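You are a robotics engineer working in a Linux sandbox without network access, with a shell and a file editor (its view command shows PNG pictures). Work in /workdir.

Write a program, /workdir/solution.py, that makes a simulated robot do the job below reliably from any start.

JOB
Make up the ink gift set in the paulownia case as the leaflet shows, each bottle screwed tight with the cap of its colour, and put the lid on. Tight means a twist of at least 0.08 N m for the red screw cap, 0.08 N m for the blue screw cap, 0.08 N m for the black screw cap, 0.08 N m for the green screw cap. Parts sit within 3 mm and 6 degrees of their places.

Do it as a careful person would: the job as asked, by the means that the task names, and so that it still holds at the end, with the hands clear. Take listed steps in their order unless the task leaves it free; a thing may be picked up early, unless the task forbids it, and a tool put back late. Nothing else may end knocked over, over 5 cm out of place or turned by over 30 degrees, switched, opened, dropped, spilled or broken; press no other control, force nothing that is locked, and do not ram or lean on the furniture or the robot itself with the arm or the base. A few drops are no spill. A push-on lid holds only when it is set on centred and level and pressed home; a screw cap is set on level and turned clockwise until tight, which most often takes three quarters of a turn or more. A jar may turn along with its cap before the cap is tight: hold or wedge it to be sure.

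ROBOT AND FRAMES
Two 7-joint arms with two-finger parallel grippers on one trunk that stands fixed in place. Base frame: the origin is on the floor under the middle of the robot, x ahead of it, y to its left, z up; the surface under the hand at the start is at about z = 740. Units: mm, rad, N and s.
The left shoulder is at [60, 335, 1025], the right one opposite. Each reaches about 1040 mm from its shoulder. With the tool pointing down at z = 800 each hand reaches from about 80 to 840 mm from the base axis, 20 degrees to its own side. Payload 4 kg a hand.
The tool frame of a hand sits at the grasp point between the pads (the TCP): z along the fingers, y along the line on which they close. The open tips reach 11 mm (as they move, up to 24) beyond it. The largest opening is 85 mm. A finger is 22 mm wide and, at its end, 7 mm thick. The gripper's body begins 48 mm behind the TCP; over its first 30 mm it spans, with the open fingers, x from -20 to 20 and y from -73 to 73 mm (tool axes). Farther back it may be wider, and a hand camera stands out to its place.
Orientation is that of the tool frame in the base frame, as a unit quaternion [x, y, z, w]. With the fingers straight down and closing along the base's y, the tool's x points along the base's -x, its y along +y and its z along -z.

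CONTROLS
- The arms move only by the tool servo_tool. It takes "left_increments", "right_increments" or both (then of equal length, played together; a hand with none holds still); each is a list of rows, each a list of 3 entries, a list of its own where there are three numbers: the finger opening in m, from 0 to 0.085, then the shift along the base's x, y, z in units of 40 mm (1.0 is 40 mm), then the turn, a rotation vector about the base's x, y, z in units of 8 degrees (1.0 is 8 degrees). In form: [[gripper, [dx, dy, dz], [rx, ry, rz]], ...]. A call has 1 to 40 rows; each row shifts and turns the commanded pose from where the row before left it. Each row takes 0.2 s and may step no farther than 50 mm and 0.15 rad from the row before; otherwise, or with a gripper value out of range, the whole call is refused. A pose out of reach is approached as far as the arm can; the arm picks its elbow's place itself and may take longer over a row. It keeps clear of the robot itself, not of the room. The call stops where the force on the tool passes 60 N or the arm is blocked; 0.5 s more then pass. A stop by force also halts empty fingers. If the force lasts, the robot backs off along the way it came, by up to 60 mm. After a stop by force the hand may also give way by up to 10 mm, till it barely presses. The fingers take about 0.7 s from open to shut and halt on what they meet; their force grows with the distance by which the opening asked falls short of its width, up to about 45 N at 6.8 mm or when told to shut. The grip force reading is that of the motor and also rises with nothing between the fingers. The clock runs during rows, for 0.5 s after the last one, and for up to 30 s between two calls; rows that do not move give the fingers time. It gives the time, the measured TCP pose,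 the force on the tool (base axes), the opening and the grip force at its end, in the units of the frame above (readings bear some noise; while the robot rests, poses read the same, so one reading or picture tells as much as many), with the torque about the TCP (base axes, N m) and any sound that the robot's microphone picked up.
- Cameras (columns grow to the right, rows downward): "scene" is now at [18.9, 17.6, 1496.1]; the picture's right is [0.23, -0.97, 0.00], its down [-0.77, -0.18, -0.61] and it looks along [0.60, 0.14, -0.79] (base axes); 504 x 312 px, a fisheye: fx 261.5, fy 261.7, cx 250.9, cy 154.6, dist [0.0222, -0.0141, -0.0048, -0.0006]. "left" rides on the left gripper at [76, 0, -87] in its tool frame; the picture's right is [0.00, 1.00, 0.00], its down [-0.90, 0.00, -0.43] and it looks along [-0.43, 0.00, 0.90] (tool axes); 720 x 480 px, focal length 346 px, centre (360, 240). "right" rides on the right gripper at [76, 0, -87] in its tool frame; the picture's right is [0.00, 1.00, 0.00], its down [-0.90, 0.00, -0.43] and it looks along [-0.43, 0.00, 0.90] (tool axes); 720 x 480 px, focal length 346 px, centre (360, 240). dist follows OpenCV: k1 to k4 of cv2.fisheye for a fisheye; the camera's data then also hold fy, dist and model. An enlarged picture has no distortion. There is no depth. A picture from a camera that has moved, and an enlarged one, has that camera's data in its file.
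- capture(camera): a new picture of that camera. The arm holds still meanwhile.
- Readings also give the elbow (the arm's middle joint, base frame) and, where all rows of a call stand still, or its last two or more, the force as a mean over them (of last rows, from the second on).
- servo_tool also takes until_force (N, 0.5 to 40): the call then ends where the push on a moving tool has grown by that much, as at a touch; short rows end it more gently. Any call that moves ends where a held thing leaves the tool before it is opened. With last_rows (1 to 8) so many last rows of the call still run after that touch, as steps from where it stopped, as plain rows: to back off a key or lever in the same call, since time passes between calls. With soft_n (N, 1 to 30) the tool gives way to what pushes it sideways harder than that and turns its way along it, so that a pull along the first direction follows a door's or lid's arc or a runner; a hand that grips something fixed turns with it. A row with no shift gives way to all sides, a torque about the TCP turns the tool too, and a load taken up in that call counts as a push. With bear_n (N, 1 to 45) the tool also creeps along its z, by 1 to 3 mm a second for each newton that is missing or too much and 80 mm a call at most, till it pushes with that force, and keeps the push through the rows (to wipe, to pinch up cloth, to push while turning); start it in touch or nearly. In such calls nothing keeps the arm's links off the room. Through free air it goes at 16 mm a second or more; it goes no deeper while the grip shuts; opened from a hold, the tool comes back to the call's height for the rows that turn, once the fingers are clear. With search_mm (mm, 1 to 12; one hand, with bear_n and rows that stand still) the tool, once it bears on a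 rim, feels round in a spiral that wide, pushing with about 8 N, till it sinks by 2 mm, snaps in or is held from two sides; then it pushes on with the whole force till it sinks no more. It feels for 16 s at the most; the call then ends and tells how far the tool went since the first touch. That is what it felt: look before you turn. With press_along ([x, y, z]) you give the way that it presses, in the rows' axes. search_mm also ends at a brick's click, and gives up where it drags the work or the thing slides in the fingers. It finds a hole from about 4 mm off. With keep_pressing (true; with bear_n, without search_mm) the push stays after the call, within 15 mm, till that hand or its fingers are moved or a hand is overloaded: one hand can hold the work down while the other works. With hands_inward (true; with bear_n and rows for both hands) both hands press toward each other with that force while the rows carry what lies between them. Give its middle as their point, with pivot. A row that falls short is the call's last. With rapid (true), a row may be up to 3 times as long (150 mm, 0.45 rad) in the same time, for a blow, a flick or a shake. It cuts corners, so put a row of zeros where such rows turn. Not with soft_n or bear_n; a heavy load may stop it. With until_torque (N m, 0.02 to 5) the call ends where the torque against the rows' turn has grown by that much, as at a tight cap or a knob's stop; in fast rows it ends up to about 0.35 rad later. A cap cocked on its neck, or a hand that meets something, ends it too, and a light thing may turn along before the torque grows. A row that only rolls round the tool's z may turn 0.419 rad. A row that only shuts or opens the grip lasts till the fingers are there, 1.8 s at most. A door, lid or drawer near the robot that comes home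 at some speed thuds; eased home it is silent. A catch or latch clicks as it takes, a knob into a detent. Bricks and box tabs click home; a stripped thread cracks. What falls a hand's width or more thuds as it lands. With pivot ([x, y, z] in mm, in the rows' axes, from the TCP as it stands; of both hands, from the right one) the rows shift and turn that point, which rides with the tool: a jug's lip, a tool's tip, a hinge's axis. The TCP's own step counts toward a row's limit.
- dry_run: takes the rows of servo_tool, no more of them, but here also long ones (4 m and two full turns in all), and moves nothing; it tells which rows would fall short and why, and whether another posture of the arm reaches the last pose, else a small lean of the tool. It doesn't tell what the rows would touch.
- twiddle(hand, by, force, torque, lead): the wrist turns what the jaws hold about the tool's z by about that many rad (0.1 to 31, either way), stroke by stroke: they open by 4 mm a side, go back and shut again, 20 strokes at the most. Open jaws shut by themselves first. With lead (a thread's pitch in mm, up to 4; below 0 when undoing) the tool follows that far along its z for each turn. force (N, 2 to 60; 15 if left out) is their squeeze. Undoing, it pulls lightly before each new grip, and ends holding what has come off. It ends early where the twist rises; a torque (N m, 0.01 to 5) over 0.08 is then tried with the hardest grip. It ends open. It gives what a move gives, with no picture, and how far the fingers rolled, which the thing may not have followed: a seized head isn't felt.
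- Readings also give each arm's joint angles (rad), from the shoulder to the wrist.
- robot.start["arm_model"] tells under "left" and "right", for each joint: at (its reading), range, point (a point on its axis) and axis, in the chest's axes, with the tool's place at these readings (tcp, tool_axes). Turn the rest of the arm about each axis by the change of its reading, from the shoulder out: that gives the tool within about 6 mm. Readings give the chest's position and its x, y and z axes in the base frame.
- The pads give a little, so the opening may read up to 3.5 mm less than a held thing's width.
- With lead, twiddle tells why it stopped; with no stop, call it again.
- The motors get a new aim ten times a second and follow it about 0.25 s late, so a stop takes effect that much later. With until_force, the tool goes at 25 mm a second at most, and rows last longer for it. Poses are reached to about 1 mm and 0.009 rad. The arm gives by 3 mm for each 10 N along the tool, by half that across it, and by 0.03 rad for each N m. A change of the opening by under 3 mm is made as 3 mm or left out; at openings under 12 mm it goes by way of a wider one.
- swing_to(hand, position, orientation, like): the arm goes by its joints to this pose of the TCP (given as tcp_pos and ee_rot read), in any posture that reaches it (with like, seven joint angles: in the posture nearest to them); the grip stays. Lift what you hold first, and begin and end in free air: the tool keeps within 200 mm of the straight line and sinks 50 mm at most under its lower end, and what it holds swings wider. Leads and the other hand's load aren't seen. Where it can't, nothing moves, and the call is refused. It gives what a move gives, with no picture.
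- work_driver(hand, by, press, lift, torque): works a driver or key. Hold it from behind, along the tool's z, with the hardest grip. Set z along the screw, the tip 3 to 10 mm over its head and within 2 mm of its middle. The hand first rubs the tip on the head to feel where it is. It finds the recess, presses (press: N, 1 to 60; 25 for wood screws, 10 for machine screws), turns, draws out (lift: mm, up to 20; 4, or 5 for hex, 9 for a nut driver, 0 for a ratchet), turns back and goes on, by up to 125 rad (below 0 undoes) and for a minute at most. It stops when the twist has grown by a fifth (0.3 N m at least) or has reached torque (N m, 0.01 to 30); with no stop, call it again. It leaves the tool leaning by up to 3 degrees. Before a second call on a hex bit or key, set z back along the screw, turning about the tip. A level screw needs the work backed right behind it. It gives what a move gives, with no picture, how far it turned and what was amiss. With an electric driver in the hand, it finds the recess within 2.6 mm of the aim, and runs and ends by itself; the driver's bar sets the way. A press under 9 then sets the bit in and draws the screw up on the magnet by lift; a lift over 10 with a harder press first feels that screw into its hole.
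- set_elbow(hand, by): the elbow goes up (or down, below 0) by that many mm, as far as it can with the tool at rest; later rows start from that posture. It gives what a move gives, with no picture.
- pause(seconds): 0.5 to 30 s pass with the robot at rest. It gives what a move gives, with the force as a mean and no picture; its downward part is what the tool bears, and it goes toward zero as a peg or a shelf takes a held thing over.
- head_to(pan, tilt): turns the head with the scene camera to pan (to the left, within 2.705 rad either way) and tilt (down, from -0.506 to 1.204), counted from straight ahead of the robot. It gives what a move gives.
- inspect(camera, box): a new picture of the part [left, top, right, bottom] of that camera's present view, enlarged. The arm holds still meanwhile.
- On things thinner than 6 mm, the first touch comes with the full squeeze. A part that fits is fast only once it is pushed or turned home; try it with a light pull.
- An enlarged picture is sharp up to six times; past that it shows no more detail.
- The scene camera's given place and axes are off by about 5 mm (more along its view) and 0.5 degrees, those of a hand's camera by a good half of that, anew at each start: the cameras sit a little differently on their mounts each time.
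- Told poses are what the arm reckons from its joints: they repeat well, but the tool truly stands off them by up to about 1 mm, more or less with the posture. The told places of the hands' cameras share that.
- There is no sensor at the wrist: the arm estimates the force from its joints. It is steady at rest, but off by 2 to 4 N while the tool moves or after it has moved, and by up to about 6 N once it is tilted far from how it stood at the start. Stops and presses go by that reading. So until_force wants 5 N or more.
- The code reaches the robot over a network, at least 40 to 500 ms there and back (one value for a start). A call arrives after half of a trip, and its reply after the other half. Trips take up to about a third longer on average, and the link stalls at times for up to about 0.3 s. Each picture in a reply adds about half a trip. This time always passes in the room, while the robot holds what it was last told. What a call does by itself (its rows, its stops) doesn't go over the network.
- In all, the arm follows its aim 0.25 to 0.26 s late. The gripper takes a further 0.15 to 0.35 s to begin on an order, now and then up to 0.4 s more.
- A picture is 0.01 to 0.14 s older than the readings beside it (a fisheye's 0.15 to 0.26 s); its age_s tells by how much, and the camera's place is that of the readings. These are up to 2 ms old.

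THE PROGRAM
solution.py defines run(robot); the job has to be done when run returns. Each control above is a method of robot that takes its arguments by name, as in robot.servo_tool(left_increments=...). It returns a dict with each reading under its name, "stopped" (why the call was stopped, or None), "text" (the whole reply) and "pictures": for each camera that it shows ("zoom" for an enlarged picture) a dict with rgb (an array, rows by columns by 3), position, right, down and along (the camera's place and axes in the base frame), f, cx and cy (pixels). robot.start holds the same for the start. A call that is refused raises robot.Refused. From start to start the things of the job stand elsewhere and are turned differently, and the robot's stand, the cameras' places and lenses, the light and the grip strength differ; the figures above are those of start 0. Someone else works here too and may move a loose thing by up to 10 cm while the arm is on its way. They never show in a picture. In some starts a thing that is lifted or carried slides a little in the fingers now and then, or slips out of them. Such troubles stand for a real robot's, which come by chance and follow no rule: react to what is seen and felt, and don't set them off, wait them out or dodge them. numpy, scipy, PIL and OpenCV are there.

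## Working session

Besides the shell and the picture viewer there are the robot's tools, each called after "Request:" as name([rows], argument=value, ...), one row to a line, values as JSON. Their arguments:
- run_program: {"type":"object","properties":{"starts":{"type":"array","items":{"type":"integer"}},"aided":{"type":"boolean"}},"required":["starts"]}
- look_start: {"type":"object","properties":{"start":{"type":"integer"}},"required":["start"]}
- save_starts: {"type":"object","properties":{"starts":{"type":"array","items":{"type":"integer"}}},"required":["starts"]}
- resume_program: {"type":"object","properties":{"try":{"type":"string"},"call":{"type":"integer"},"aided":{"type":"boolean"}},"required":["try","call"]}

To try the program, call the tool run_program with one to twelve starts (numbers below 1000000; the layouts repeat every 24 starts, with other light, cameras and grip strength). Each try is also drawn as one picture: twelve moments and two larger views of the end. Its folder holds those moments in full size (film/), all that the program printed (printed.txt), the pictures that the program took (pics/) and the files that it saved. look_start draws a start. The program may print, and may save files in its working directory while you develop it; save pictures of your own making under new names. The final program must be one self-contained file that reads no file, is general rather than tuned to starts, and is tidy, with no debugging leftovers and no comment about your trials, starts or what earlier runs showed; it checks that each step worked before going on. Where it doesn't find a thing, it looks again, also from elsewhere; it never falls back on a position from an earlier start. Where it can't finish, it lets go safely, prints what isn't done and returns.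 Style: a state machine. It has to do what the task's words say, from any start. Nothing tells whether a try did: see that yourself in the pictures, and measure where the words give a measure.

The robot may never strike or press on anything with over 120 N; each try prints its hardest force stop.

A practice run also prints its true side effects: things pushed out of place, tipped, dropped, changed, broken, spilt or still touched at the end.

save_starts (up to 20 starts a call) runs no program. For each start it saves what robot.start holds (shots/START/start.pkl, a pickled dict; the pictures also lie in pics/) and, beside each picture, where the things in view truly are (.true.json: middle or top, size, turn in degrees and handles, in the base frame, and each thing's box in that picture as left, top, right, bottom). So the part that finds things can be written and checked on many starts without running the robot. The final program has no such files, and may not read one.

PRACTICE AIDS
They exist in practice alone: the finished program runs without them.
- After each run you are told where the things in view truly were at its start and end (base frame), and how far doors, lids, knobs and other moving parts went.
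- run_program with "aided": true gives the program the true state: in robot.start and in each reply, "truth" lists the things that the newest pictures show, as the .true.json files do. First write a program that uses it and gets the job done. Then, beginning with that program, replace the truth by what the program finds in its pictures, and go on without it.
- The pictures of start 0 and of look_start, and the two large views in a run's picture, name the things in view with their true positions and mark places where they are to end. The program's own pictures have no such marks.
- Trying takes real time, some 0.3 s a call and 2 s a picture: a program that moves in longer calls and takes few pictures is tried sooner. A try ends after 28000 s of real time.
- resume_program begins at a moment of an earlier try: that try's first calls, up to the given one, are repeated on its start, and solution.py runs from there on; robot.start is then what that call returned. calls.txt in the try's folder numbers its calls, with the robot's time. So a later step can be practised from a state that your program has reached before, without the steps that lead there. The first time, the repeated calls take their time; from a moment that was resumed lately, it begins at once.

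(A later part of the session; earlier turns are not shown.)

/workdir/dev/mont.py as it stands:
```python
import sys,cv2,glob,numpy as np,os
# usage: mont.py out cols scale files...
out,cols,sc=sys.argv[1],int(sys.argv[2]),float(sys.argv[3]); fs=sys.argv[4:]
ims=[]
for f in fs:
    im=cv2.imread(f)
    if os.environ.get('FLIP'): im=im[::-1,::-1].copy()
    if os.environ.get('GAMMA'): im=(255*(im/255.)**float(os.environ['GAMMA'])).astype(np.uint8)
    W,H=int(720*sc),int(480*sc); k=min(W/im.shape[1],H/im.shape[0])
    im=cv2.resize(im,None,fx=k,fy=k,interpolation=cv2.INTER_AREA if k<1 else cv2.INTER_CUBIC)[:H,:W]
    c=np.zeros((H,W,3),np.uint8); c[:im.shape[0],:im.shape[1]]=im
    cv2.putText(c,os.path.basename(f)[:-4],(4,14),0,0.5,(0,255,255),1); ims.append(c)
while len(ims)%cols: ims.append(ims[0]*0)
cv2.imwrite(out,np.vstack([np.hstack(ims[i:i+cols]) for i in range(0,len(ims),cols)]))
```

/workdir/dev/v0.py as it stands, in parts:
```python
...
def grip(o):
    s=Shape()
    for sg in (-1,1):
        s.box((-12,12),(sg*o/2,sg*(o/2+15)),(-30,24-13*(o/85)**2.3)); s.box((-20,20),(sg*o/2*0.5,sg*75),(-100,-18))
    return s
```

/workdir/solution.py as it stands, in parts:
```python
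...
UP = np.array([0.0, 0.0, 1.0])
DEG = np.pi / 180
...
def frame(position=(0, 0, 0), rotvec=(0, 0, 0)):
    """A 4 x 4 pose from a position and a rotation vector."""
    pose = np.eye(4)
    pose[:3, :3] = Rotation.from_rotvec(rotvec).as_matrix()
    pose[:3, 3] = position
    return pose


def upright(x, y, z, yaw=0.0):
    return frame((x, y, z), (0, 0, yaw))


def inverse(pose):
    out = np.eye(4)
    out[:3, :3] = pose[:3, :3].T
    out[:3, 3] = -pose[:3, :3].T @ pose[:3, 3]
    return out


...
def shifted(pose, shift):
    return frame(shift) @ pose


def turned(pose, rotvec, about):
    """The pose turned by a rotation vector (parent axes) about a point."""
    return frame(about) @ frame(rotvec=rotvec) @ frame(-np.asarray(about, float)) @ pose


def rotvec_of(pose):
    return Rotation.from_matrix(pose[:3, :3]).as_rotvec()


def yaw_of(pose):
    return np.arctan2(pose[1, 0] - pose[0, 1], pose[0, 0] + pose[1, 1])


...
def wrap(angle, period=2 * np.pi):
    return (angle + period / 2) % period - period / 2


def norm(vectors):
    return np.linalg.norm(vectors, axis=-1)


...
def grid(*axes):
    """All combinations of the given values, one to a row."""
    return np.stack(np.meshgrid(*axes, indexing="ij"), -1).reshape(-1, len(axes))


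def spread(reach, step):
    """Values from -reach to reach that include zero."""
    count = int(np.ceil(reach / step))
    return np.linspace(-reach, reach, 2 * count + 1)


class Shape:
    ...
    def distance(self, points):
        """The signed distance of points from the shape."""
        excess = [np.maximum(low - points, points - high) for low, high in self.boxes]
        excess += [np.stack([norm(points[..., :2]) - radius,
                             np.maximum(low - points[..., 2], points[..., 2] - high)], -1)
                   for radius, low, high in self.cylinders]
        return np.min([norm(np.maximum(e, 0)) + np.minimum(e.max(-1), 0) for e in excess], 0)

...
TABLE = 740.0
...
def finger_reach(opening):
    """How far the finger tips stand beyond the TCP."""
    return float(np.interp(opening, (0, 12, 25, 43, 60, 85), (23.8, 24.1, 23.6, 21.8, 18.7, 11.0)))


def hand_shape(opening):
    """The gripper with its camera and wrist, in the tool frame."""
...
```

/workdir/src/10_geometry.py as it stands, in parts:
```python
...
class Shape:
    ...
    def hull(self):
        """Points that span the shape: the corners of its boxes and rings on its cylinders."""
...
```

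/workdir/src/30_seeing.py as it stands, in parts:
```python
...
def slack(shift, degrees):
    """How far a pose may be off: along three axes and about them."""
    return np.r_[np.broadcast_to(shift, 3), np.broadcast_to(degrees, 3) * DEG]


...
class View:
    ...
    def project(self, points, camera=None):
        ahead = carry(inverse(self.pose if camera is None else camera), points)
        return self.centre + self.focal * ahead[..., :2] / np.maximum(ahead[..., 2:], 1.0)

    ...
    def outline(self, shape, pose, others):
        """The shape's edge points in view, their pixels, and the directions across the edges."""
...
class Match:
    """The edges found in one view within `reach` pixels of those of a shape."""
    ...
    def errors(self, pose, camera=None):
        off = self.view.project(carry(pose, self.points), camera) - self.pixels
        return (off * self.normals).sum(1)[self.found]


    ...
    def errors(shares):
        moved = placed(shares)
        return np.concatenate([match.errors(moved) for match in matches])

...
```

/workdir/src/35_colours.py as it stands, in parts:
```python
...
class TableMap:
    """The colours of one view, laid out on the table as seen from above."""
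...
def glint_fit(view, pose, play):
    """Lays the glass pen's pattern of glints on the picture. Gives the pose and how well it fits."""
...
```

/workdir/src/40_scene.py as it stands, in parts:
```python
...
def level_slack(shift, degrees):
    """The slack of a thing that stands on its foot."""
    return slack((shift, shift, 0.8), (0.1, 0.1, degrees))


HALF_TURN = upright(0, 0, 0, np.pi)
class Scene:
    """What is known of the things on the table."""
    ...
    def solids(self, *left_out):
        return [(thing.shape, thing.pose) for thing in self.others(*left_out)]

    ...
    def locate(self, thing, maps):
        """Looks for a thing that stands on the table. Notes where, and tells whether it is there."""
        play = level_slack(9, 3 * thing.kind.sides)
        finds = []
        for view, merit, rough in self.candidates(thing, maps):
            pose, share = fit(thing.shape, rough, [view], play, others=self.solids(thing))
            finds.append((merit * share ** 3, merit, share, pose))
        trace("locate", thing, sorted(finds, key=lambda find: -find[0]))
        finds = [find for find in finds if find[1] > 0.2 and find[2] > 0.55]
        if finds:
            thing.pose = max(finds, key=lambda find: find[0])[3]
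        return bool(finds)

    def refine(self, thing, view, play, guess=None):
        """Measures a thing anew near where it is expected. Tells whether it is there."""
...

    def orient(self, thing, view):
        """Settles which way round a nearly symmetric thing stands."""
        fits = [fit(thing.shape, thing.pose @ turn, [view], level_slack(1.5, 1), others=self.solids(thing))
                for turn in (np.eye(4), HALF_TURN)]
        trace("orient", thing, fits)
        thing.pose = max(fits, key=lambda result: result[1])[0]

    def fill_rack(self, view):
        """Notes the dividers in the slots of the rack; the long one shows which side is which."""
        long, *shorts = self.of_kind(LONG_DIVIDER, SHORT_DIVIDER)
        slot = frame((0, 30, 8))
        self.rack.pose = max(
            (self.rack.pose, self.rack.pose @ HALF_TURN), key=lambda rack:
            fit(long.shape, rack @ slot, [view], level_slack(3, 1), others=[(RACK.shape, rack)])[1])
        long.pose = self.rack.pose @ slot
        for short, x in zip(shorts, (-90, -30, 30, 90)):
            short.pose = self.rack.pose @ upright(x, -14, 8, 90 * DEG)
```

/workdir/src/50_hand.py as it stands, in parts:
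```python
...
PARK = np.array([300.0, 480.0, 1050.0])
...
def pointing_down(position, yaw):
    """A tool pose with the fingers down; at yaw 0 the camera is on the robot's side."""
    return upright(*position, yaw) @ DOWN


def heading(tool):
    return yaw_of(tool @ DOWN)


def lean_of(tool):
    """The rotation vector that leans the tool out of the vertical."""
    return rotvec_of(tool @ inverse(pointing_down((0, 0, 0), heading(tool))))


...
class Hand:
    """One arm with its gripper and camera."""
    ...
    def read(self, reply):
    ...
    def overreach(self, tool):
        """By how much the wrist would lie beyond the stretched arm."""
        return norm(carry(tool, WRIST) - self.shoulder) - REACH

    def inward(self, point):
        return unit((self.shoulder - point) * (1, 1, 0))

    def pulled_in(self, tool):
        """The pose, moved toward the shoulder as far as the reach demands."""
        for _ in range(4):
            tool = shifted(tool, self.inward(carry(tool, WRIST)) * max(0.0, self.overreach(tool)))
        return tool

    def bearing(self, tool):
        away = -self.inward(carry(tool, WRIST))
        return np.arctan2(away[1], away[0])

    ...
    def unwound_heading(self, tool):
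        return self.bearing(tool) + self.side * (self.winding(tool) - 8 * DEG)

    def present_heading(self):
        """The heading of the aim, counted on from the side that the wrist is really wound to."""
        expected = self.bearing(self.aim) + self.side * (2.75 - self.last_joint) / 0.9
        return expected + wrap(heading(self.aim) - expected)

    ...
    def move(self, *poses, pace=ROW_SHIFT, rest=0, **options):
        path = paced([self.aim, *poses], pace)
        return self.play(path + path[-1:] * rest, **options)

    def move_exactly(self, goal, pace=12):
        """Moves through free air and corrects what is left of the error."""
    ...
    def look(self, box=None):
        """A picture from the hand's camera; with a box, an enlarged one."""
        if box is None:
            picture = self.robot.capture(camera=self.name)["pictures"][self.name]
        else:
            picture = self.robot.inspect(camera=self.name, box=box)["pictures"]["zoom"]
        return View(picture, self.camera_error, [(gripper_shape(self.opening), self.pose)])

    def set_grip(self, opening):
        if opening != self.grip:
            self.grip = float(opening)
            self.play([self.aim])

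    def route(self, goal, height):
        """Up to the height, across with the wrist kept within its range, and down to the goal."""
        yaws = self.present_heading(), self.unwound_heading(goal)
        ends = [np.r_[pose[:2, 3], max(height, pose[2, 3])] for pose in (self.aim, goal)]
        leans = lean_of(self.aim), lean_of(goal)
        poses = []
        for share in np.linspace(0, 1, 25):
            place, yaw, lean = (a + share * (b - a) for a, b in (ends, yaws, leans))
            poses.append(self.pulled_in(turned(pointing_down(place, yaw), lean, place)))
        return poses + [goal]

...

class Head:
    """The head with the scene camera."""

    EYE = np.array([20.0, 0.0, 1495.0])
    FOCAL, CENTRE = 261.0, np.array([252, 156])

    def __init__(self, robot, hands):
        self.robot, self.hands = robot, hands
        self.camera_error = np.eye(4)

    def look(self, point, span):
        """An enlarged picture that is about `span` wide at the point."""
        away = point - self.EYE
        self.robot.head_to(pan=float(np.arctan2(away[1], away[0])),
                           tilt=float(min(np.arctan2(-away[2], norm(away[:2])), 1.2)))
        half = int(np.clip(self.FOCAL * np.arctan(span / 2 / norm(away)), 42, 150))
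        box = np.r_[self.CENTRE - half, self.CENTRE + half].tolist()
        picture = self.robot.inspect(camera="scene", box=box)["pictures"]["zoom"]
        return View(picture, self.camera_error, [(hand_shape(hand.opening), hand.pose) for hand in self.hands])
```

```bash
cd /workdir && sed -i 's/find\[2\] > 0.55/find[2] > 0.48/' src/40_scene.py && cat > src/60_plan.py <<'E'
# ---------------------------------------------------------------- planning

CARRY_HEIGHT = TABLE + 75
PINCH = 6.0
FINGER_ROOM = 16.0
LEANS = sorted(grid(spread(24, 3), spread(14, 1)) * DEG, key=lambda lean: norm(lean * (1, 4)))


@dataclasses.dataclass
class Grasp:
    hand: Hand
    tool: np.ndarray   # the tool as the fingers close
    hold: np.ndarray   # the thing in the tool frame once it is lifted
    direct: bool       # whether the thing can go into the case without a new grip


def clearance(shape, pose, things):
    """The gap between a shape and the nearest of the things."""
    points = np.vstack([carry(thing.pose, np.vstack([thing.shape.points, thing.shape.hull()]))
                        for thing in things] + [np.zeros((0, 3))])
    return shape.distance(carry(inverse(pose), points)).min(initial=100)


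def leaned_into_reach(hand, tool, about):
    """The pose, leaned about a point toward the shoulder until the arm reaches it."""
    axis = np.cross(UP, hand.inward(about))
    for degrees in range(0, 42, 2):
        pose = turned(tool, axis * degrees * DEG, about)
        if hand.overreach(pose) <= 0:
            break
    return hand.pulled_in(pose)


def viewpoint(hand, point, yaw, height=175.0):
    """A tool pose from which the camera sees the point clear of the fingers."""
    tool = pointing_down((*point[:2], TABLE + height), yaw) @ frame((20, 0, 0))
    return leaned_into_reach(hand, tool, point)


def grasp_at(hand, thing, spot, yaw, case):
    """The grasp with the least lean that the hand reaches, if any."""
    kind = thing.kind
    back = frame((0, 0, PINCH - finger_reach(kind.width)))
    for pitch, roll in LEANS:
        pinch = pointing_down((spot, 0, kind.tips + PINCH + 11 * (abs(pitch) + abs(roll))), yaw)
        pitched = frame(rotvec=(0, pitch, 0)) @ back
        tool = thing.pose @ pinch @ frame(rotvec=(roll, 0, 0)) @ pitched
        short_by = hand.overreach(shifted(tool, 20 * UP))
        if short_by <= 0:
            above = shifted(case @ thing.place, (kind.entry + 8) * UP) @ pinch @ pitched
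            direct = hand.overreach(above) <= 0 and (kind.width < 15 or not (pitch or roll))
            return Grasp(hand, tool, inverse(pinch @ pitched), direct)
        if short_by > 130 and not (pitch or roll):
            break
    return None


def plan_grasp(scene, hands, thing):
    """The grasp that keeps clear of the neighbours, leans least and needs no second grip."""
    kind = thing.kind
    neighbours = scene.others(thing, *{PEN: [scene.rest]}.get(kind, []),
                              *([scene.rack] if kind.width < 6 else []))
    shape = hand_shape(kind.width + FINGER_ROOM)

    def cost(grasp):
        roll, pitch, _ = lean_of(grasp.tool) @ grasp.tool[:3, :3] / DEG
        facing = grasp.tool if kind.sides != 2 else HALF_TURN @ grasp.tool
        return (max(0.0, 12 - clearance(shape, grasp.tool, neighbours)) ** 2 / 8
                + abs(pitch) / 4 + abs(roll) + (0 if grasp.direct else 30 if kind.width < 10 else 4)
                + grasp.hand.overreach(grasp.tool) / 100
                + abs(wrap(heading(facing) - grasp.hand.bearing(grasp.tool) - grasp.hand.side * 0.6)) / 10)

    yaws = np.arange(0, 360, 180 if kind.sides == 2 else 15) * DEG
    grasps = [grasp_at(hand, thing, spot, yaw, scene.case.pose)
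              for hand, spot, yaw in itertools.product(hands, kind.spots, yaws)]
    return min(filter(None, grasps), key=cost, default=None)


def free_spot(scene, thing):
    """A pose on the bare table, within easy reach of both hands, to set a thing down."""
    poses = [upright(x, y, TABLE, yaw_of(thing.pose)) for x, y in grid(range(290, 480, 20), spread(200, 20))]
    return max(poses, key=lambda pose: min(clearance(thing.shape, pose, scene.others(thing)), 50)
               - norm(pose[:2, 3] - (430, 0)) / 20)


E
cat > src/70_job.py <<'E'
# ---------------------------------------------------------------- the job

State = enum.Enum("State", "SURVEY CALIBRATE CHOOSE FIND GRASP STAGE CARRY ALIGN INSERT SCREW "
                           "RELEASE CHECK FINISH DONE")


class Job:
    """The state machine. Each state is a method that returns the next state."""

    def __init__(self, robot):
        self.robot = robot
        self.hands = [Hand(robot, "left"), Hand(robot, "right")]
        self.head = Head(robot, self.hands)
        self.scene = Scene()
        self.hand = self.part = self.hold = self.target = None

    def run(self):
        state = State.SURVEY
        while state is not State.DONE:
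            trace("state", self, state)
            state = getattr(self, state.name.lower())()

    def use(self, hand):
        if self.hand not in (None, hand):
            self.hand.park()
        self.hand = hand

    def travel(self, goal):
        """Takes the working hand to the goal, over the things and round the leaflet."""
        hand = self.hand
        bodies = [(hand_shape(hand.grip), np.eye(4))]
        if self.hold is not None:
            bodies.append((self.part.shape, self.hold))
        below = max(pose[2, 3] - carry(pose @ offset, shape.hull())[:, 2].min()
                    for pose in (hand.aim, goal) for shape, offset in bodies)
        leaflet = [thing for thing in self.scene.others() if thing.kind is LEAFLET]
        for detour in (0, 60, 120, 180):
            route = hand.route(goal, CARRY_HEIGHT + below, detour)
            if all(clearance(shape, pose @ offset, leaflet) > 15
                   for pose in route[1:-2] for shape, offset in bodies):
                break
        return hand.move(*route, rest=2)

    def survey(self):
        for hand in sorted(self.hands, key=lambda hand: hand.side * hand.pose[1, 3]):
            hand.park()
        maps = [TableMap(self.head.look(np.array([570, y, TABLE]), 720)) for y in (350, -350, 0)]
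        if not self.scene.locate(self.scene.case, maps[-1:]):
            return State.FINISH
        self.maps = maps
        return State.CALIBRATE

    def calibrate(self):
        case = self.scene.case
        for hand in self.hands[::-1]:
            self.use(hand)
            views = []
            for yaw in np.arange(4) * 90 * DEG * hand.side:
                self.travel(viewpoint(hand, case.position, yaw, 150))
                views.append(hand.look())
            hand.camera_error, case.pose, share = calibrate(views, case.pose)
            trace("note", "calibrated", hand.camera_error, case.pose, share)
        view = self.head.look(case.position, 330)
        seen, share = fit(case.shape, case.pose, [view], slack((22, 22, 8), (0.5, 0.5, 1.5)))
        self.head.camera_error = inverse(view.told) @ case.pose @ inverse(seen) @ view.pose
        trace("note", "head", self.head.camera_error, share)
        for table_map in self.maps:
            table_map.view.pose = table_map.view.told @ self.head.camera_error
        self.scene.survey([TableMap(table_map.view) for table_map in self.maps])
        self.scene.fill_rack(self.maps[0].view)
        return State.CHOOSE

    def choose(self):
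        self.part = next((part for part in self.scene.parts if not part.packed), None)
        return State.FIND if self.part else State.FINISH

    def find(self):
        scene, part = self.scene, self.part
        stand = scene.rest if part.kind is PEN else part
        self.use(min(self.hands, key=lambda hand: norm(hand.shoulder - stand.position)))
        hand = self.hand
        hand.grip = 85.0
        yaw = hand.bearing(pointing_down(stand.position, 0)) + hand.side * 0.3
        if stand.kind.sides == 2:
            yaw += wrap(yaw_of(stand.pose) + np.pi / 2 - yaw, np.pi)
        self.travel(viewpoint(hand, stand.position, yaw))
        view = hand.look()
        if part.kind.width < 6:
            found = scene.refine(part, view, level_slack(8, 3))
        else:
            found = scene.locate(stand, [TableMap(view)])
        if not found:
            return State.FINISH
        if part.kind in (LONG_DIVIDER, BED):
            scene.orient(part, view)
        if part.kind is PEN:
            fits = [glint_fit(view, stand.pose @ turn @ frame((9, 0, 13)), slack((1, 1, 0), 0.6))
                    for turn in (np.eye(4), HALF_TURN)]
            trace("orient", part, fits)
            part.pose = stand.pose @ (np.eye(4) if fits[0][1] > fits[1][1] else HALF_TURN) @ frame((9, 0, 13))
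        return State.GRASP

    def grasp(self):
        scene, part = self.scene, self.part
        grasp = plan_grasp(scene, self.hands, part)
        trace("note", "grasp", grasp.hand.name, grasp.tool[:3, 3], heading(grasp.tool) / DEG,
              lean_of(grasp.tool) @ grasp.tool[:3, :3] / DEG, grasp.direct)
        self.use(grasp.hand)
        hand, planned = self.hand, part.pose
        hand.grip = part.kind.width + FINGER_ROOM
        depth = part.shape.hull()[:, 2].max() - part.kind.tips
        self.travel(hand.pulled_in(grasp.tool @ frame((0, 0, -depth - 30))))
        view = hand.look()
        if part.kind is not PEN:
            scene.refine(part, view, level_slack(3, 2))
        tool = part.pose @ inverse(planned) @ grasp.tool
        hand.move_exactly(tool @ frame((0, 0, -depth - 3)))
        hand.move(tool, pace=8, rest=2)
        hand.set_grip(max(0.0, part.kind.width - 7))
        self.hold = inverse(hand.pose) @ tool @ grasp.hold
        trace("note", "closed", hand.opening, hand.force, inverse(hand.pose) @ tool)
        off = inverse(hand.pose) @ tool
        self.hold = frame(off[:3, 3] * (1, 0, 1), rotvec_of(off) * (0, 1, 0)) @ grasp.hold
        hand.move(shifted(tool, 20 * UP), pace=8)
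        return State.CARRY if grasp.direct else State.STAGE

    def stage(self):
        hand, part = self.hand, self.part
        part.pose = free_spot(self.scene, part)
        tool = part.pose @ inverse(self.hold)
        self.travel(shifted(tool, 12 * UP))
        hand.move(shifted(tool, -6 * UP), pace=3, until_force=7)
        trace("note", "staged", hand.pose @ self.hold, hand.force)
        hand.set_grip(part.kind.width + FINGER_ROOM)
        self.hold = None
        hand.move(hand.aim @ frame((0, 0, -25)), pace=12)
        return State.FIND

    def carry(self):
        part, hand = self.part, self.hand
        self.place = part.place
        natural = heading(self.scene.case.pose @ part.place @ inverse(self.hold))
        wanted = {SHORT_DIVIDER: np.pi, BOTTLE: np.pi, CAP: np.pi, CUP: hand.side * np.pi / 2}.get(part.kind)
        if wanted is not None:
            turn = wanted - natural
            if part.kind.sides:
                turn -= wrap(turn, 2 * np.pi / part.kind.sides)
            self.place = part.place @ upright(0, 0, 0, turn)
        self.target = self.scene.case.pose @ self.place
        self.travel(self.tool_at(part.kind.entry + 10))
        return State.ALIGN

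    def tool_at(self, height):
        return shifted(self.target, height * UP) @ inverse(self.hold)

    def align(self):
        part, hand, case = self.part, self.hand, self.scene.case
        part.pose = hand.pose @ self.hold
        near, far = hand.look(), self.head.look(case.position + 30 * UP, 300)
        others = self.scene.solids(case)
        here, share = fit(case.shape, case.pose, [near], slack(1.5, 0.25), hand.pose, others)
        trace("anchor", near, case, here, share, others, hand.pose)
        seen, share = fit(case.shape, here, [far], slack(2.5, 0.15), others=others)
        trace("anchor", far, case, seen, share, others, hand.pose)
        far.pose = here @ inverse(seen) @ far.pose
        pads = hand.pose @ frame((0, 0, 15))
        play = slack((3, 0.3, 3), (0.3, 3, 10 if part.kind is BOTTLE else 0.3))
        if part.kind is not PEN:
            for views in ([near], [far], [near, far]):
                pose, share = fit(part.shape, part.pose, views, play, pads, self.scene.solids(part))
                trace("inhand", views, part, pose, share, self.scene.solids(part), pads)
            self.hold = inverse(hand.pose) @ pose
        self.target = here @ self.place
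        return State.INSERT

    def insert(self):
        part, hand = self.part, self.hand
        entry = part.kind.entry

        def where(tag):
            trace("note", tag, inverse(self.target) @ hand.pose @ self.hold, hand.force, hand.torque)
            return (hand.pose @ self.hold)[2, 3] - self.target[2, 3]

        hand.move_exactly(self.tool_at(entry + 3), 5)
        where("over")
        hand.move(self.tool_at(entry - 3), pace=2, rest=2)
        if where("dip") > entry - 2 and part.kind is not CAP:
            for radius in (0.8, 1.6):
                poses = []
                for angle in np.arange(16) * np.pi / 4:
                    tool = shifted(self.tool_at(entry - 3), radius * np.array([np.cos(angle), np.sin(angle), 0]))
                    poses.append(turned(tool, UP * radius * 0.5 * DEG * np.sin(angle / 2), tool[:3, 3]))
                hand.play(poses + [self.tool_at(entry - 3)] * 3)
                if where("wiggled") < entry - 2:
                    break
        hand.move(self.tool_at(part.kind.drop - (0 if part.kind.drop else 3)), pace=4, until_force=12)
        where("down")
        return State.SCREW if part.kind is CAP else State.RELEASE

    def screw(self):
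        hand = self.hand
        reply = self.robot.twiddle(hand=hand.name, by=14, force=30, torque=0.13, lead=3)
        hand.read(reply)
        hand.aim, hand.grip = hand.pose, hand.opening
        trace("text", reply)
        trace("note", "screwed", inverse(self.target) @ hand.pose @ self.hold, hand.force)
        return State.RELEASE

    def release(self):
        part, hand = self.part, self.hand
        hand.set_grip(part.kind.width + 8)
        self.hold = None
        hand.move(shifted(hand.aim, 25 * UP), pace=12)
        return State.CHECK

    def check(self):
        part, hand = self.part, self.hand
        hand.grip = 85.0
        hand.move(hand.pulled_in(shifted(hand.aim, 40 * UP)), rest=2)
        part.pose, part.packed = self.target, True
        view = hand.look()
        if part.kind is not PEN:
            self.scene.refine(part, view, slack((2, 2, 4), 1.5))
        part.pose = self.scene.case.pose @ part.place
        return State.CHOOSE

    def finish(self):
        self.use(None)
        return State.DONE


def run(robot):
    Job(robot).run()
E
python3 - <<'E'
s=open('/workdir/src/50_hand.py').read()
a=s.index('    def route('); b=s.index('class Head')
s=s[:a]+'''    def route(self, goal, height, detour=0.0):
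        """Up to the height, across with the wrist kept within its range, and down to the goal.

        With a detour, the hand crosses and turns that much nearer to the robot.
        """
        yaws = self.present_heading(), self.unwound_heading(goal)
        ends = [np.r_[pose[:2, 3], max(height, pose[2, 3])] for pose in (self.aim, goal)]
        leans = lean_of(self.aim), lean_of(goal)
        poses = []
        for share in np.linspace(0, 1, 25):
            place, yaw, lean = (a + share * (b - a) for a, b in (ends, yaws, leans))
            poses.append(turned(pointing_down(place, yaw), lean, place))
        poses = [poses[0], *(shifted(pose, (-detour, 0, 0)) for pose in poses), poses[-1]]
        return [self.pulled_in(pose) for pose in poses] + [goal]

    def park(self):
        goal = pointing_down(PARK * (1, self.side, 1), self.side * 45 * DEG)
        self.move(*self.route(goal, TABLE + 150))


'''+s[b:]
open('/workdir/src/50_hand.py','w').write(s)
E
cat > dev/debug.py <<'E'


# ======== development only
import json as _json, traceback as _tb
np.set_printoptions(precision=2, suppress=True, linewidth=200)
_log = open('log.txt', 'w', buffering=1)
_S = dict(n=0, calls=0, clock=0, truth=None)
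def _six(p): return np.r_[p[:3, 3], rotvec_of(p) / DEG]
def _fmt(x):
    if isinstance(x, np.ndarray):
        if x.shape == (4, 4): x = _six(x)
        return '[' + ' '.join('%.2f' % v if abs(v) < 10 else '%.1f' % v for v in x) + ']'
    return '%.2f' % x if isinstance(x, float) else str(x)
def _say(*a): print(*map(_fmt, a), file=_log)
def _draw(tag, v, shape, pose, others):
    im = (255 * (np.clip(v.image[:, :, ::-1], 0, 255) / 255.) ** 0.75).astype(np.uint8).copy()
    m = Match(v, shape, pose, 2, others); px = v.project(carry(pose, m.points)); ok = m.found.copy(); ok[m.found] = np.abs(m.errors(pose)) < 1
    for u, o in zip(px, ok): cv2.circle(im, tuple(int(round(x * 16)) for x in u), 12, (0, 255, 0) if o else (0, 0, 255), -1, cv2.LINE_AA, 4)
    _S['n'] += 1; name = 'd%03d_%s.jpg' % (_S['n'], tag.replace(' ', '')); cv2.imwrite(name, im); return name[:4]
def _truth(pose, shape):
    if not _S['truth']: return ''
    h = shape.hull(); c = carry(pose, (h.min(0) + h.max(0)) / 2)
    t = min(_S['truth'], key=lambda t: norm(np.array(t['centre']) - c))
    return 'T:' + _fmt(c - t['centre']) + ' yaw %.1f tilt %s' % (wrap(yaw_of(pose) - t['yaw'] * DEG) / DEG, t.get('tilt'))
def trace(tag, *a):
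    if tag == 'state':
        job, st = a; _S['job'] = job; _say('==', st.name, job.part.name if job.part else '', 'call', _S['calls'], 't', int(_S['clock']))
        if 'HOOK' in globals(): HOOK(job, st)
    elif tag == 'note': _say('  ', *a)
    elif tag == 'text': _say('  ', ' / '.join(l for l in a[0]['text'].split('\n') if not l.startswith(('left_', 'right_', 'chest', 'head', 'clock'))))
    elif tag == 'play':
        hand, n, opt, r = a
        if r['stopped'] or 'stopped' in r['text'] or 'short' in r['text'] or 'sound' in r['text'] or 'heard' in r['text']: trace('text', r)
    elif tag == 'locate': _say('   locate', a[0].name, *['%.2f/%.2f %s' % (f[1], f[2], _fmt(f[3][:2, 3])) for f in a[1][:2]], _truth(a[1][0][3], a[0].shape) if a[1] else '')
    elif tag == 'refine':
        th, v, g, p, s, o = a; _say('   refine', inverse(g) @ p, float(s), _truth(p, th.shape), _draw('refine', v, th.shape, p, o))
    elif tag == 'orient': _say('   orient', *[float(f[1]) for f in a[1]])
    elif tag == 'anchor':
        v, case, p, s, o, tool = a; piv = upright(*tool[:2, 3], TABLE + 30); _say('   anchor', inverse(piv) @ p @ inverse(case.pose) @ piv, float(s), _draw('anchor', v, case.shape, p, o))
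    elif tag == 'inhand':
        vs, part, p, s, o, pads = a
        _say('   inhand', inverse(pads) @ p @ inverse(part.pose) @ pads, float(s), *([_truth(p, part.shape)] + [_draw('inhand', v, part.shape, p, o) for v in vs] if len(vs) > 1 else []))
class _Spy:
    def __init__(s, r): s.r = r
    def __getattr__(s, k):
        f = getattr(s.r, k)
        if k in ('start', 'Refused'): return f
        def g(**kw):
            r = f(**kw); _S['calls'] += 1; _S['clock'] = r.get('clock', _S['clock'])
            if r.get('truth'): _S['truth'] = r['truth'] if isinstance(r['truth'], list) else r['truth'].get('things')
            return r
        return g
_run = run
def run(robot):
    try: _run(_Spy(robot))
    except Exception: _say(_tb.format_exc())
E
cat > dev/build.sh <<'E'
#!/bin/bash
# build.sh [extra files]: development build with trace hook
cd /workdir; cat src/*.py dev/debug.py "$@" > solution.py; python3 -m py_compile solution.py
E
chmod +x dev/build.sh; dev/build.sh
```

```text
(no output)
```

Request:
run_program(starts=[0], aided=true)

```text
start 0: the program ran to its end; ended at 490 s after 255 calls; force stops 1, the hardest at 60 N; side effects: none; picture: runs/009_start0/film.png
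truly, at the start (base frame, mm): long divider middle [711.0, 288.0, 763.0], turned -97.0 degrees; short divider middle [677.0, 383.0, 763.0], turned -7.0 degrees; short divider middle [664.0, 264.0, 763.0], turned -7.0 degrees; short divider middle [657.0, 204.0, 763.0], turned -7.0 degrees; square red ink bottle middle [543.0, 312.0, 765.0], turned -92.0 degrees; square blue ink bottle middle [396.0, -108.0, 765.0], turned 178.0 degrees; square black ink bottle middle [660.0, 82.0, 765.0], turned 67.0 degrees; square green ink bottle middle [418.0, 340.0, 765.0], turned -108.0 degrees; porcelain rinse cup middle [408.0, -222.0, 764.0], turned 169.0 degrees; flocked pen bed middle [558.0, -406.0, 752.0], turned -138.0 degrees; gift glass pen middle [701.0, -34.0, 757.0], turned -127.0 degrees; paulownia case lid middle [835.0, -385.0, 766.0], turned 68.0 degrees; red screw cap middle [369.0, -385.0, 748.0], turned -126.0 degrees; blue screw cap middle [439.0, 87.0, 748.0], turned -161.0 degrees; black screw cap middle [678.0, -159.0, 748.0], turned 72.0 degrees; green screw cap middle [726.0, -198.0, 748.0], turned -172.0 degrees
truly, at the end (base frame, mm): long divider middle [531.0, -68.0, 763.0], turned -91.0 degrees; short divider middle [664.0, 262.0, 763.0], turned -7.0 degrees; square red ink bottle middle [579.0, -151.0, 775.0], turned 89.0 degrees; square blue ink bottle middle [575.0, -102.0, 775.0], turned -2.0 degrees; square black ink bottle middle [579.0, -45.0, 782.0], turned -87.0 degrees; square green ink bottle middle [418.0, 340.0, 765.0], turned -108.0 degrees; porcelain rinse cup middle [408.0, -222.0, 764.0], turned 169.0 degrees; flocked pen bed middle [521.0, -50.0, 789.0], turned 86.0 degrees; gift glass pen middle [522.0, -50.0, 799.0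], turned 83.0 degrees; paulownia case lid middle [835.0, -385.0, 766.0], turned 68.0 degrees; red screw cap middle [369.0, -385.0, 748.0], turned -126.0 degrees; blue screw cap middle [439.0, 87.0, 748.0], turned -161.0 degrees; black screw cap middle [678.0, -159.0, 748.0], turned 72.0 degrees; green screw cap middle [726.0, -198.0, 748.0], turned -172.0 degrees
```

```bash
cd /workdir && head -95 runs/009_start0/log.txt | cut -c1-210
```

```text
== SURVEY  call 0 t 0
   locate case 0.67/0.66 [548.1 -53.2] 0.38/0.44 [853.3 175.9] T:[-152.9 -19.2 1.29] yaw -142.6 tilt 88
== CALIBRATE  call 8 t 10
   calibrated [-0.30 0.42 -1.59 0.08 0.14 0.07] [549.6 -49.3 739.8 0.02 0.02 89.6] 0.70
   calibrated [-0.48 2.59 -4.33 0.12 -0.14 -0.04] [550.1 -51.1 739.8 0.02 0.02 90.1] 0.71
   head [2.04 -3.17 -11.9 -0.08 -0.22 0.26] 0.72
   locate lid 0.73/0.97 [833.9 -386.8] 0.37/0.97 [837.5 -386.4] T:[-1.09 -1.77 -0.07] yaw -0.2 tilt 0
   locate divider rack 0.86/0.91 [682.7 292.2] 0.68/0.82 [680.0 285.2] T:[-28.3 4.24 -14.5] yaw -179.5 tilt 0
   locate pen bed 0.84/0.81 [557.0 -408.4] 0.67/0.60 [575.4 -391.7] T:[-0.99 -2.37 0.04] yaw -179.6 tilt 0
   locate pen rest 0.51/0.93 [707.2 -26.7] 0.37/0.50 [726.2 -1.30] T:[0.24 -0.66 -0.01] yaw -179.8 tilt 0
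   locate red bottle 0.54/0.65 [543.6 311.3] 0.52/0.63 [541.9 310.0] T:[0.61 -0.65 0.20] yaw 99.1 tilt 0
   locate blue bottle 0.61/0.77 [395.6 -109.6] 0.61/0.68 [397.0 -107.9] T:[-0.40 -1.58 0.19] yaw -89.6 tilt 0
   locate black bottle 0.45/0.69 [659.2 80.4] 0.39/0.64 [661.1 80.9] T:[-0.82 -1.62 0.16] yaw 6.3 tilt 0
   locate green bottle 0.48/0.49 [417.8 339.2] 0.23/0.18 [733.9 -211.0] T:[-0.25 -0.81 0.19] yaw 155.1 tilt 0
   locate cup 0.54/0.93 [407.7 -223.3] 0.48/0.93 [409.2 -222.8] T:[-0.29 -1.28 -0.03] yaw -169.0 tilt 0
   locate red cap 0.84/0.97 [367.9 -387.0] 0.20/0.34 [375.7 -394.5] T:[-1.13 -2.05 -0.26] yaw 126.0 tilt 0
   locate blue cap 0.87/0.94 [439.4 86.3] 0.86/0.94 [440.3 86.8] T:[0.41 -0.69 -0.27] yaw 161.0 tilt 0
   locate black cap 0.57/0.97 [676.6 -160.9] 0.56/0.93 [679.1 -160.2] T:[-1.43 -1.89 -0.26] yaw -72.0 tilt 0
   locate green cap 0.83/0.99 [727.6 -199.6] 0.83/0.99 [724.7 -200.3] T:[1.58 -1.58 -0.28] yaw 172.0 tilt 0
== CHOOSE  call 27 t 53
== FIND long divider call 27 t 53
   refine [1.38 -1.06 0.25 -0.00 0.00 0.03] 0.88 T:[0.30 -0.39 0.22] yaw 0.6 tilt 0 d001
   orient 0.88 0.90
== GRASP long divider call 29 t 69
   grasp left [711.3 287.6 786.3] -96.43 [-0.00 -0.01 0.00] True
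   refine [0.00 0.75 0.04 -0.00 -0.00 -0.25] 0.87 T:[-0.47 -0.30 0.37] yaw -179.7 tilt 0 d002
   closed 4.80 [1.10 -0.30 -1.70] [-0.30 -0.04 0.31 0.01 0.32 0.03]
== CARRY long divider call 35 t 84
== ALIGN long divider call 36 t 87
   anchor [0.15 -0.13 -0.01 -0.03 -0.00 -0.01] 0.65 d003
   anchor [-0.85 -0.08 0.78 -0.04 -0.01 -0.02] 0.76 d004
   inhand [0.00 0.05 0.33 0.01 -0.13 0.01] 0.94
   inhand [-0.06 0.02 -0.77 -0.14 -0.15 0.01] 0.89
   inhand [-0.07 0.05 -0.72 -0.14 -0.16 0.02] 0.89 T:[0.63 -0.46 0.79] yaw -179.9 tilt 0 d005 d006
== INSERT long divider call 39 t 89
   over [-0.08 0.11 34.1 0.24 0.22 -0.12] [0.40 0.20 -0.40] [0.15 -0.09 -0.14]
   dip [0.32 -0.30 31.3 0.08 0.22 -0.04] [0.40 0.60 3.40] [0.38 0.09 0.04]
   wiggled [-1.29 -0.41 29.7 -0.24 0.38 -0.12] [2.10 0.00 1.40] [-0.21 0.24 0.09]
   wiggled [-0.27 -0.00 28.3 -0.08 0.06 -0.28] [1.10 -0.30 -1.30] [0.28 0.08 0.07]
   left joints allow a turn about the tool's z of: [5.76, -1.222] / stopped in row 8 (left hand): the force on the tool changed by as much as was asked; the commanded pose now lies on the row's line, as far alo
   down [-0.84 -0.67 15.5 -0.33 0.62 -0.28] [0.80 -0.80 -0.40] [0.24 0.15 0.02]
== RELEASE long divider call 44 t 103
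== CHECK long divider call 46 t 106
   refine [0.67 0.27 1.56 -0.14 0.26 0.17] 0.83 T:[-4.57 -2.48 4.34] yaw -179.7 tilt 0 d007
== CHOOSE long divider call 48 t 108
== FIND short divider 1 call 48 t 108
   refine [-1.35 -0.96 0.01 -0.00 -0.00 0.22] 0.94 T:[0.46 -0.57 -0.04] yaw 0.8 tilt 0 d008
== GRASP short divider 1 call 50 t 114
   grasp left [677.5 382.4 785.9] 173.77 [-0.01 0.01 0.00] True
   refine [-0.73 -0.39 0.06 -0.00 -0.00 -0.67] 0.83 T:[-0.31 -0.87 0.02] yaw 0.1 tilt 0 d009
   closed 4.80 [1.00 1.60 -1.50] [0.89 -0.04 -0.55 0.01 0.24 0.14]
== CARRY short divider 1 call 57 t 125
== ALIGN short divider 1 call 58 t 129
   anchor [-0.26 -0.21 -0.08 0.03 0.01 0.26] 0.64 d010
   anchor [-1.33 -0.50 0.92 -0.02 0.01 0.29] 0.80 d011
   inhand [2.37 0.22 0.86 0.00 -0.68 0.09] 0.37
   inhand [-0.51 0.20 -2.94 -0.02 -1.34 -0.07] 0.65
   inhand [0.69 0.49 -1.39 -0.04 -1.61 0.06] 0.63 T:[0.28 0.26 1.19] yaw -0.6 tilt 1 d012 d013
== INSERT short divider 1 call 61 t 131
   over [-0.49 -0.66 33.5 -0.30 0.08 0.25] [2.90 0.10 0.00] [0.14 0.36 -0.07]
   dip [-0.22 -0.87 30.9 -0.30 -0.04 0.25] [1.10 0.50 2.80] [0.13 0.27 -0.03]
   wiggled [0.35 -1.27 30.9 -0.30 -0.15 0.25] [0.70 -0.40 3.00] [0.14 0.02 0.06]
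   wiggled [0.68 -2.25 30.9 -0.41 -0.38 0.14] [2.00 -0.10 2.30] [0.14 0.19 -0.18]
   left joints allow a turn about the tool's z of: [4.014, -2.618] / stopped in row 4 (left hand): the force on the tool changed by as much as was asked; the commanded pose now lies on the row's line, as far al
   down [-0.62 -1.11 31.1 -0.53 -0.04 0.13] [0.20 -0.50 -1.80] [0.26 -0.07 0.01]
== RELEASE short divider 1 call 66 t 144
== CHECK short divider 1 call 68 t 147
   refine [0.02 1.88 -0.01 -0.55 0.01 -0.69] 0.51 T:[1.99 -18.7 -16.3] yaw 2.7 tilt 90 d014
== CHOOSE short divider 1 call 70 t 148
== FIND short divider 2 call 70 t 148
   refine [-1.71 -1.54 0.00 0.00 -0.00 0.14] 0.95 T:[0.28 -0.71 -0.04] yaw 0.7 tilt 0 d015
== GRASP short divider 2 call 72 t 152
   grasp left [670.3 322.3 785.9] 173.69 [-0.01 0.01 0.00] True
   refine [-0.57 -0.21 0.06 -0.00 -0.00 -0.26] 0.79 T:[-0.31 -0.86 0.01] yaw 0.4 tilt 0 d016
   closed 4.80 [1.60 0.70 -2.00] [-0.23 0.69 0.66 0.11 0.00 -0.20]
== CARRY short divider 2 call 79 t 163
== ALIGN short divider 2 call 80 t 167
   anchor [-2.89 -2.44 0.33 -0.20 0.02 -0.20] 0.66 d017
   anchor [-4.18 -3.11 1.02 -0.13 0.01 -0.34] 0.87 d018
   inhand [-0.37 0.17 0.01 -0.03 -1.58 0.07] 0.55
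   inhand [0.62 0.20 -2.26 -0.03 -0.04 -0.07] 0.87
   inhand [0.16 0.30 -1.22 -0.06 -2.03 0.03] 0.78 T:[-0.71 -0.30 1.65] yaw -0.3 tilt 0 d019 d020
== INSERT short divider 2 call 83 t 168
   over [0.28 -0.41 34.5 -0.19 -0.08 -0.19] [1.60 0.20 -0.90] [0.08 0.24 -0.07]
   dip [0.28 0.31 30.3 -0.20 -0.08 -0.07] [1.10 0.70 2.00] [0.16 0.15 0.09]
   wiggled [0.58 -0.62 30.2 -0.08 -0.08 0.04] [0.10 0.50 2.40] [0.15 0.00 -0.04]
   wiggled [0.11 0.31 28.6 -0.20 0.03 0.04] [0.70 -0.20 -1.50] [0.15 0.08 0.01]
   left joints allow a turn about the tool's z of: [4.189, -2.793] / stopped in row 5 (left hand): the force on the tool changed by as much as was asked; the commanded pose now lies on the row's line, as far al
   down [0.91 -0.07 24.4 -0.20 0.03 -0.07] [1.70 1.00 -0.90] [0.20 0.31 -0.03]
== RELEASE short divider 2 call 88 t 182
== CHECK short divider 2 call 90 t 185
   refine [-0.00 -0.29 0.01 0.08 -0.00 -0.05] 0.53 T:[-2.76 -2.31 -20.9] yaw 0.9 tilt 14 d021
== CHOOSE short divider 2 call 92 t 186
== FIND short divider 3 call 92 t 186
   refine [-1.42 -1.68 0.04 0.00 -0.00 0.16] 0.97 T:[0.82 -0.51 -0.00] yaw 0.7 tilt 0 d022
```

```bash
cd /workdir && R=runs/009_start0; python3 dev/mont.py view/a.png 3 0.75 $R/d001* $R/d002* $R/d005* $R/d006* $R/d007* $R/d009* $R/d012* $R/d013* $R/d014*
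```

```text
(no output)
```

View /workdir/view/a.png

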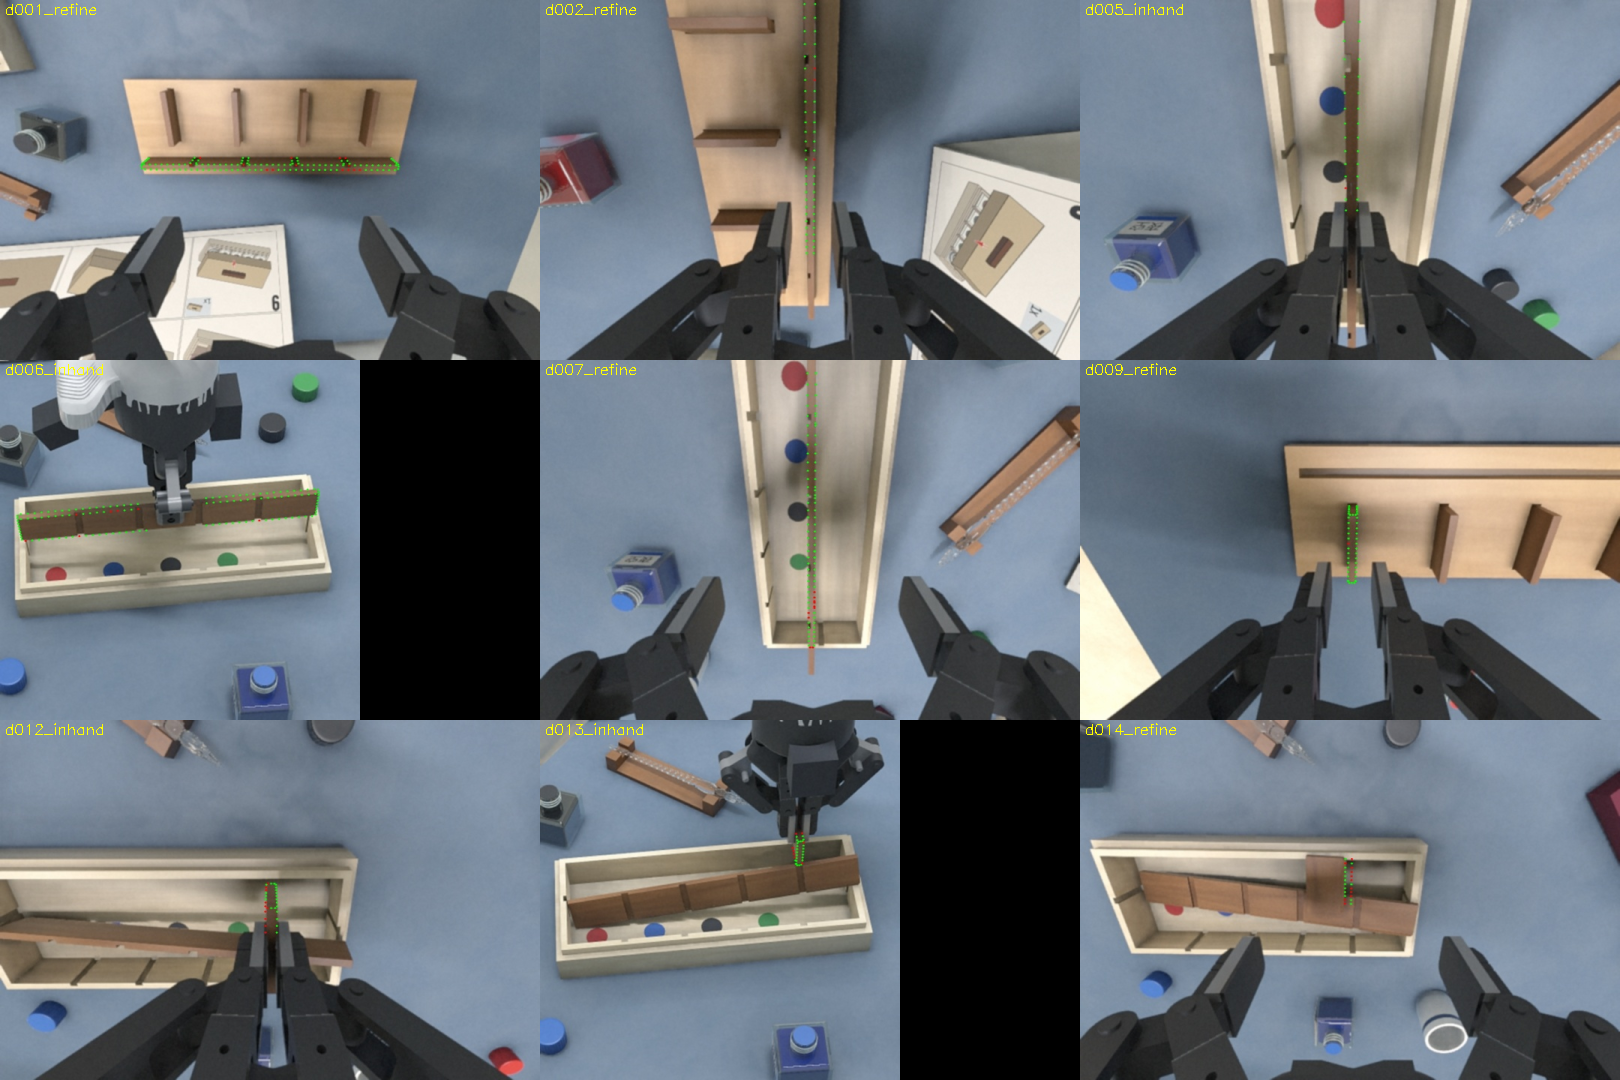

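```bash
cd /workdir && python3 - <<'E'
s=open('src/40_scene.py').read()
a=s.index('    def orient('); b=s.index('    def fill_rack')
s=s[:a]+'''    def orient(self, thing, view):
        """Settles which way round a nearly symmetric thing stands."""
        others, fits = self.solids(thing), []
        for turn in (np.eye(4), HALF_TURN):
            pose, share = fit(thing.shape, thing.pose @ turn, [view], level_slack(1.5, 1), others=others)
            fits.append((pose, (share - 0.5) * len(view.outline(thing.shape, pose, others)[0])))
        trace("orient", thing, fits)
        thing.pose = max(fits, key=lambda result: result[1])[0]

'''+s[b:]
s=s.replace('''            pose, share = fit(thing.shape, rough, [view], play, others=self.solids(thing))
            finds.append((merit * share ** 3, merit, share, pose))
''','''            for yaw in np.arange(0, 90, 22.5 if thing.kind is BOTTLE else 90) * DEG:
                pose, share = fit(thing.shape, rough @ upright(0, 0, 0, yaw), [view], play,
                                  others=self.solids(thing))
                finds.append((merit * share ** 3, merit, share, pose))
''')
open('src/40_scene.py','w').write(s)
s=open('src/70_job.py').read()
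s=s.replace('''        self.maps = maps
''','''        self.scene.orient(self.scene.case, maps[-1].view)
        self.maps = maps
''')
s=s.replace('''            for radius in (0.8, 1.6):''','''            for radius in (0.7, 1.0, 1.4, 1.0):''')
s=s.replace('''                if where("wiggled") < entry - 2:
                    break
''','''                if where("wiggled") < entry - 2:
                    hand.move(self.tool_at(entry - 6), pace=2, rest=2)
                    if where("deeper") < entry - 5:
                        break
''')
open('src/70_job.py','w').write(s)
s=open('dev/debug.py').read()
s=s.replace("if not l.startswith(('left_', 'right_', 'chest', 'head', 'clock'))))","if not l.startswith(('left_', 'right_', 'chest', 'head', 'clock', 'left joints', 'right joints'))).replace('the force on the tool changed by as much as was asked; the commanded pose now lies on the row', 'FORCE'))")
open('dev/debug.py','w').write(s)
E
dev/build.sh; grep -m1 -A3 "stopped in row" runs/009_start0/log.txt | cut -c100-600 | head -1
```

```text
he force on the tool changed by as much as was asked; the commanded pose now lies on the row's line, as far along as the tool got
```

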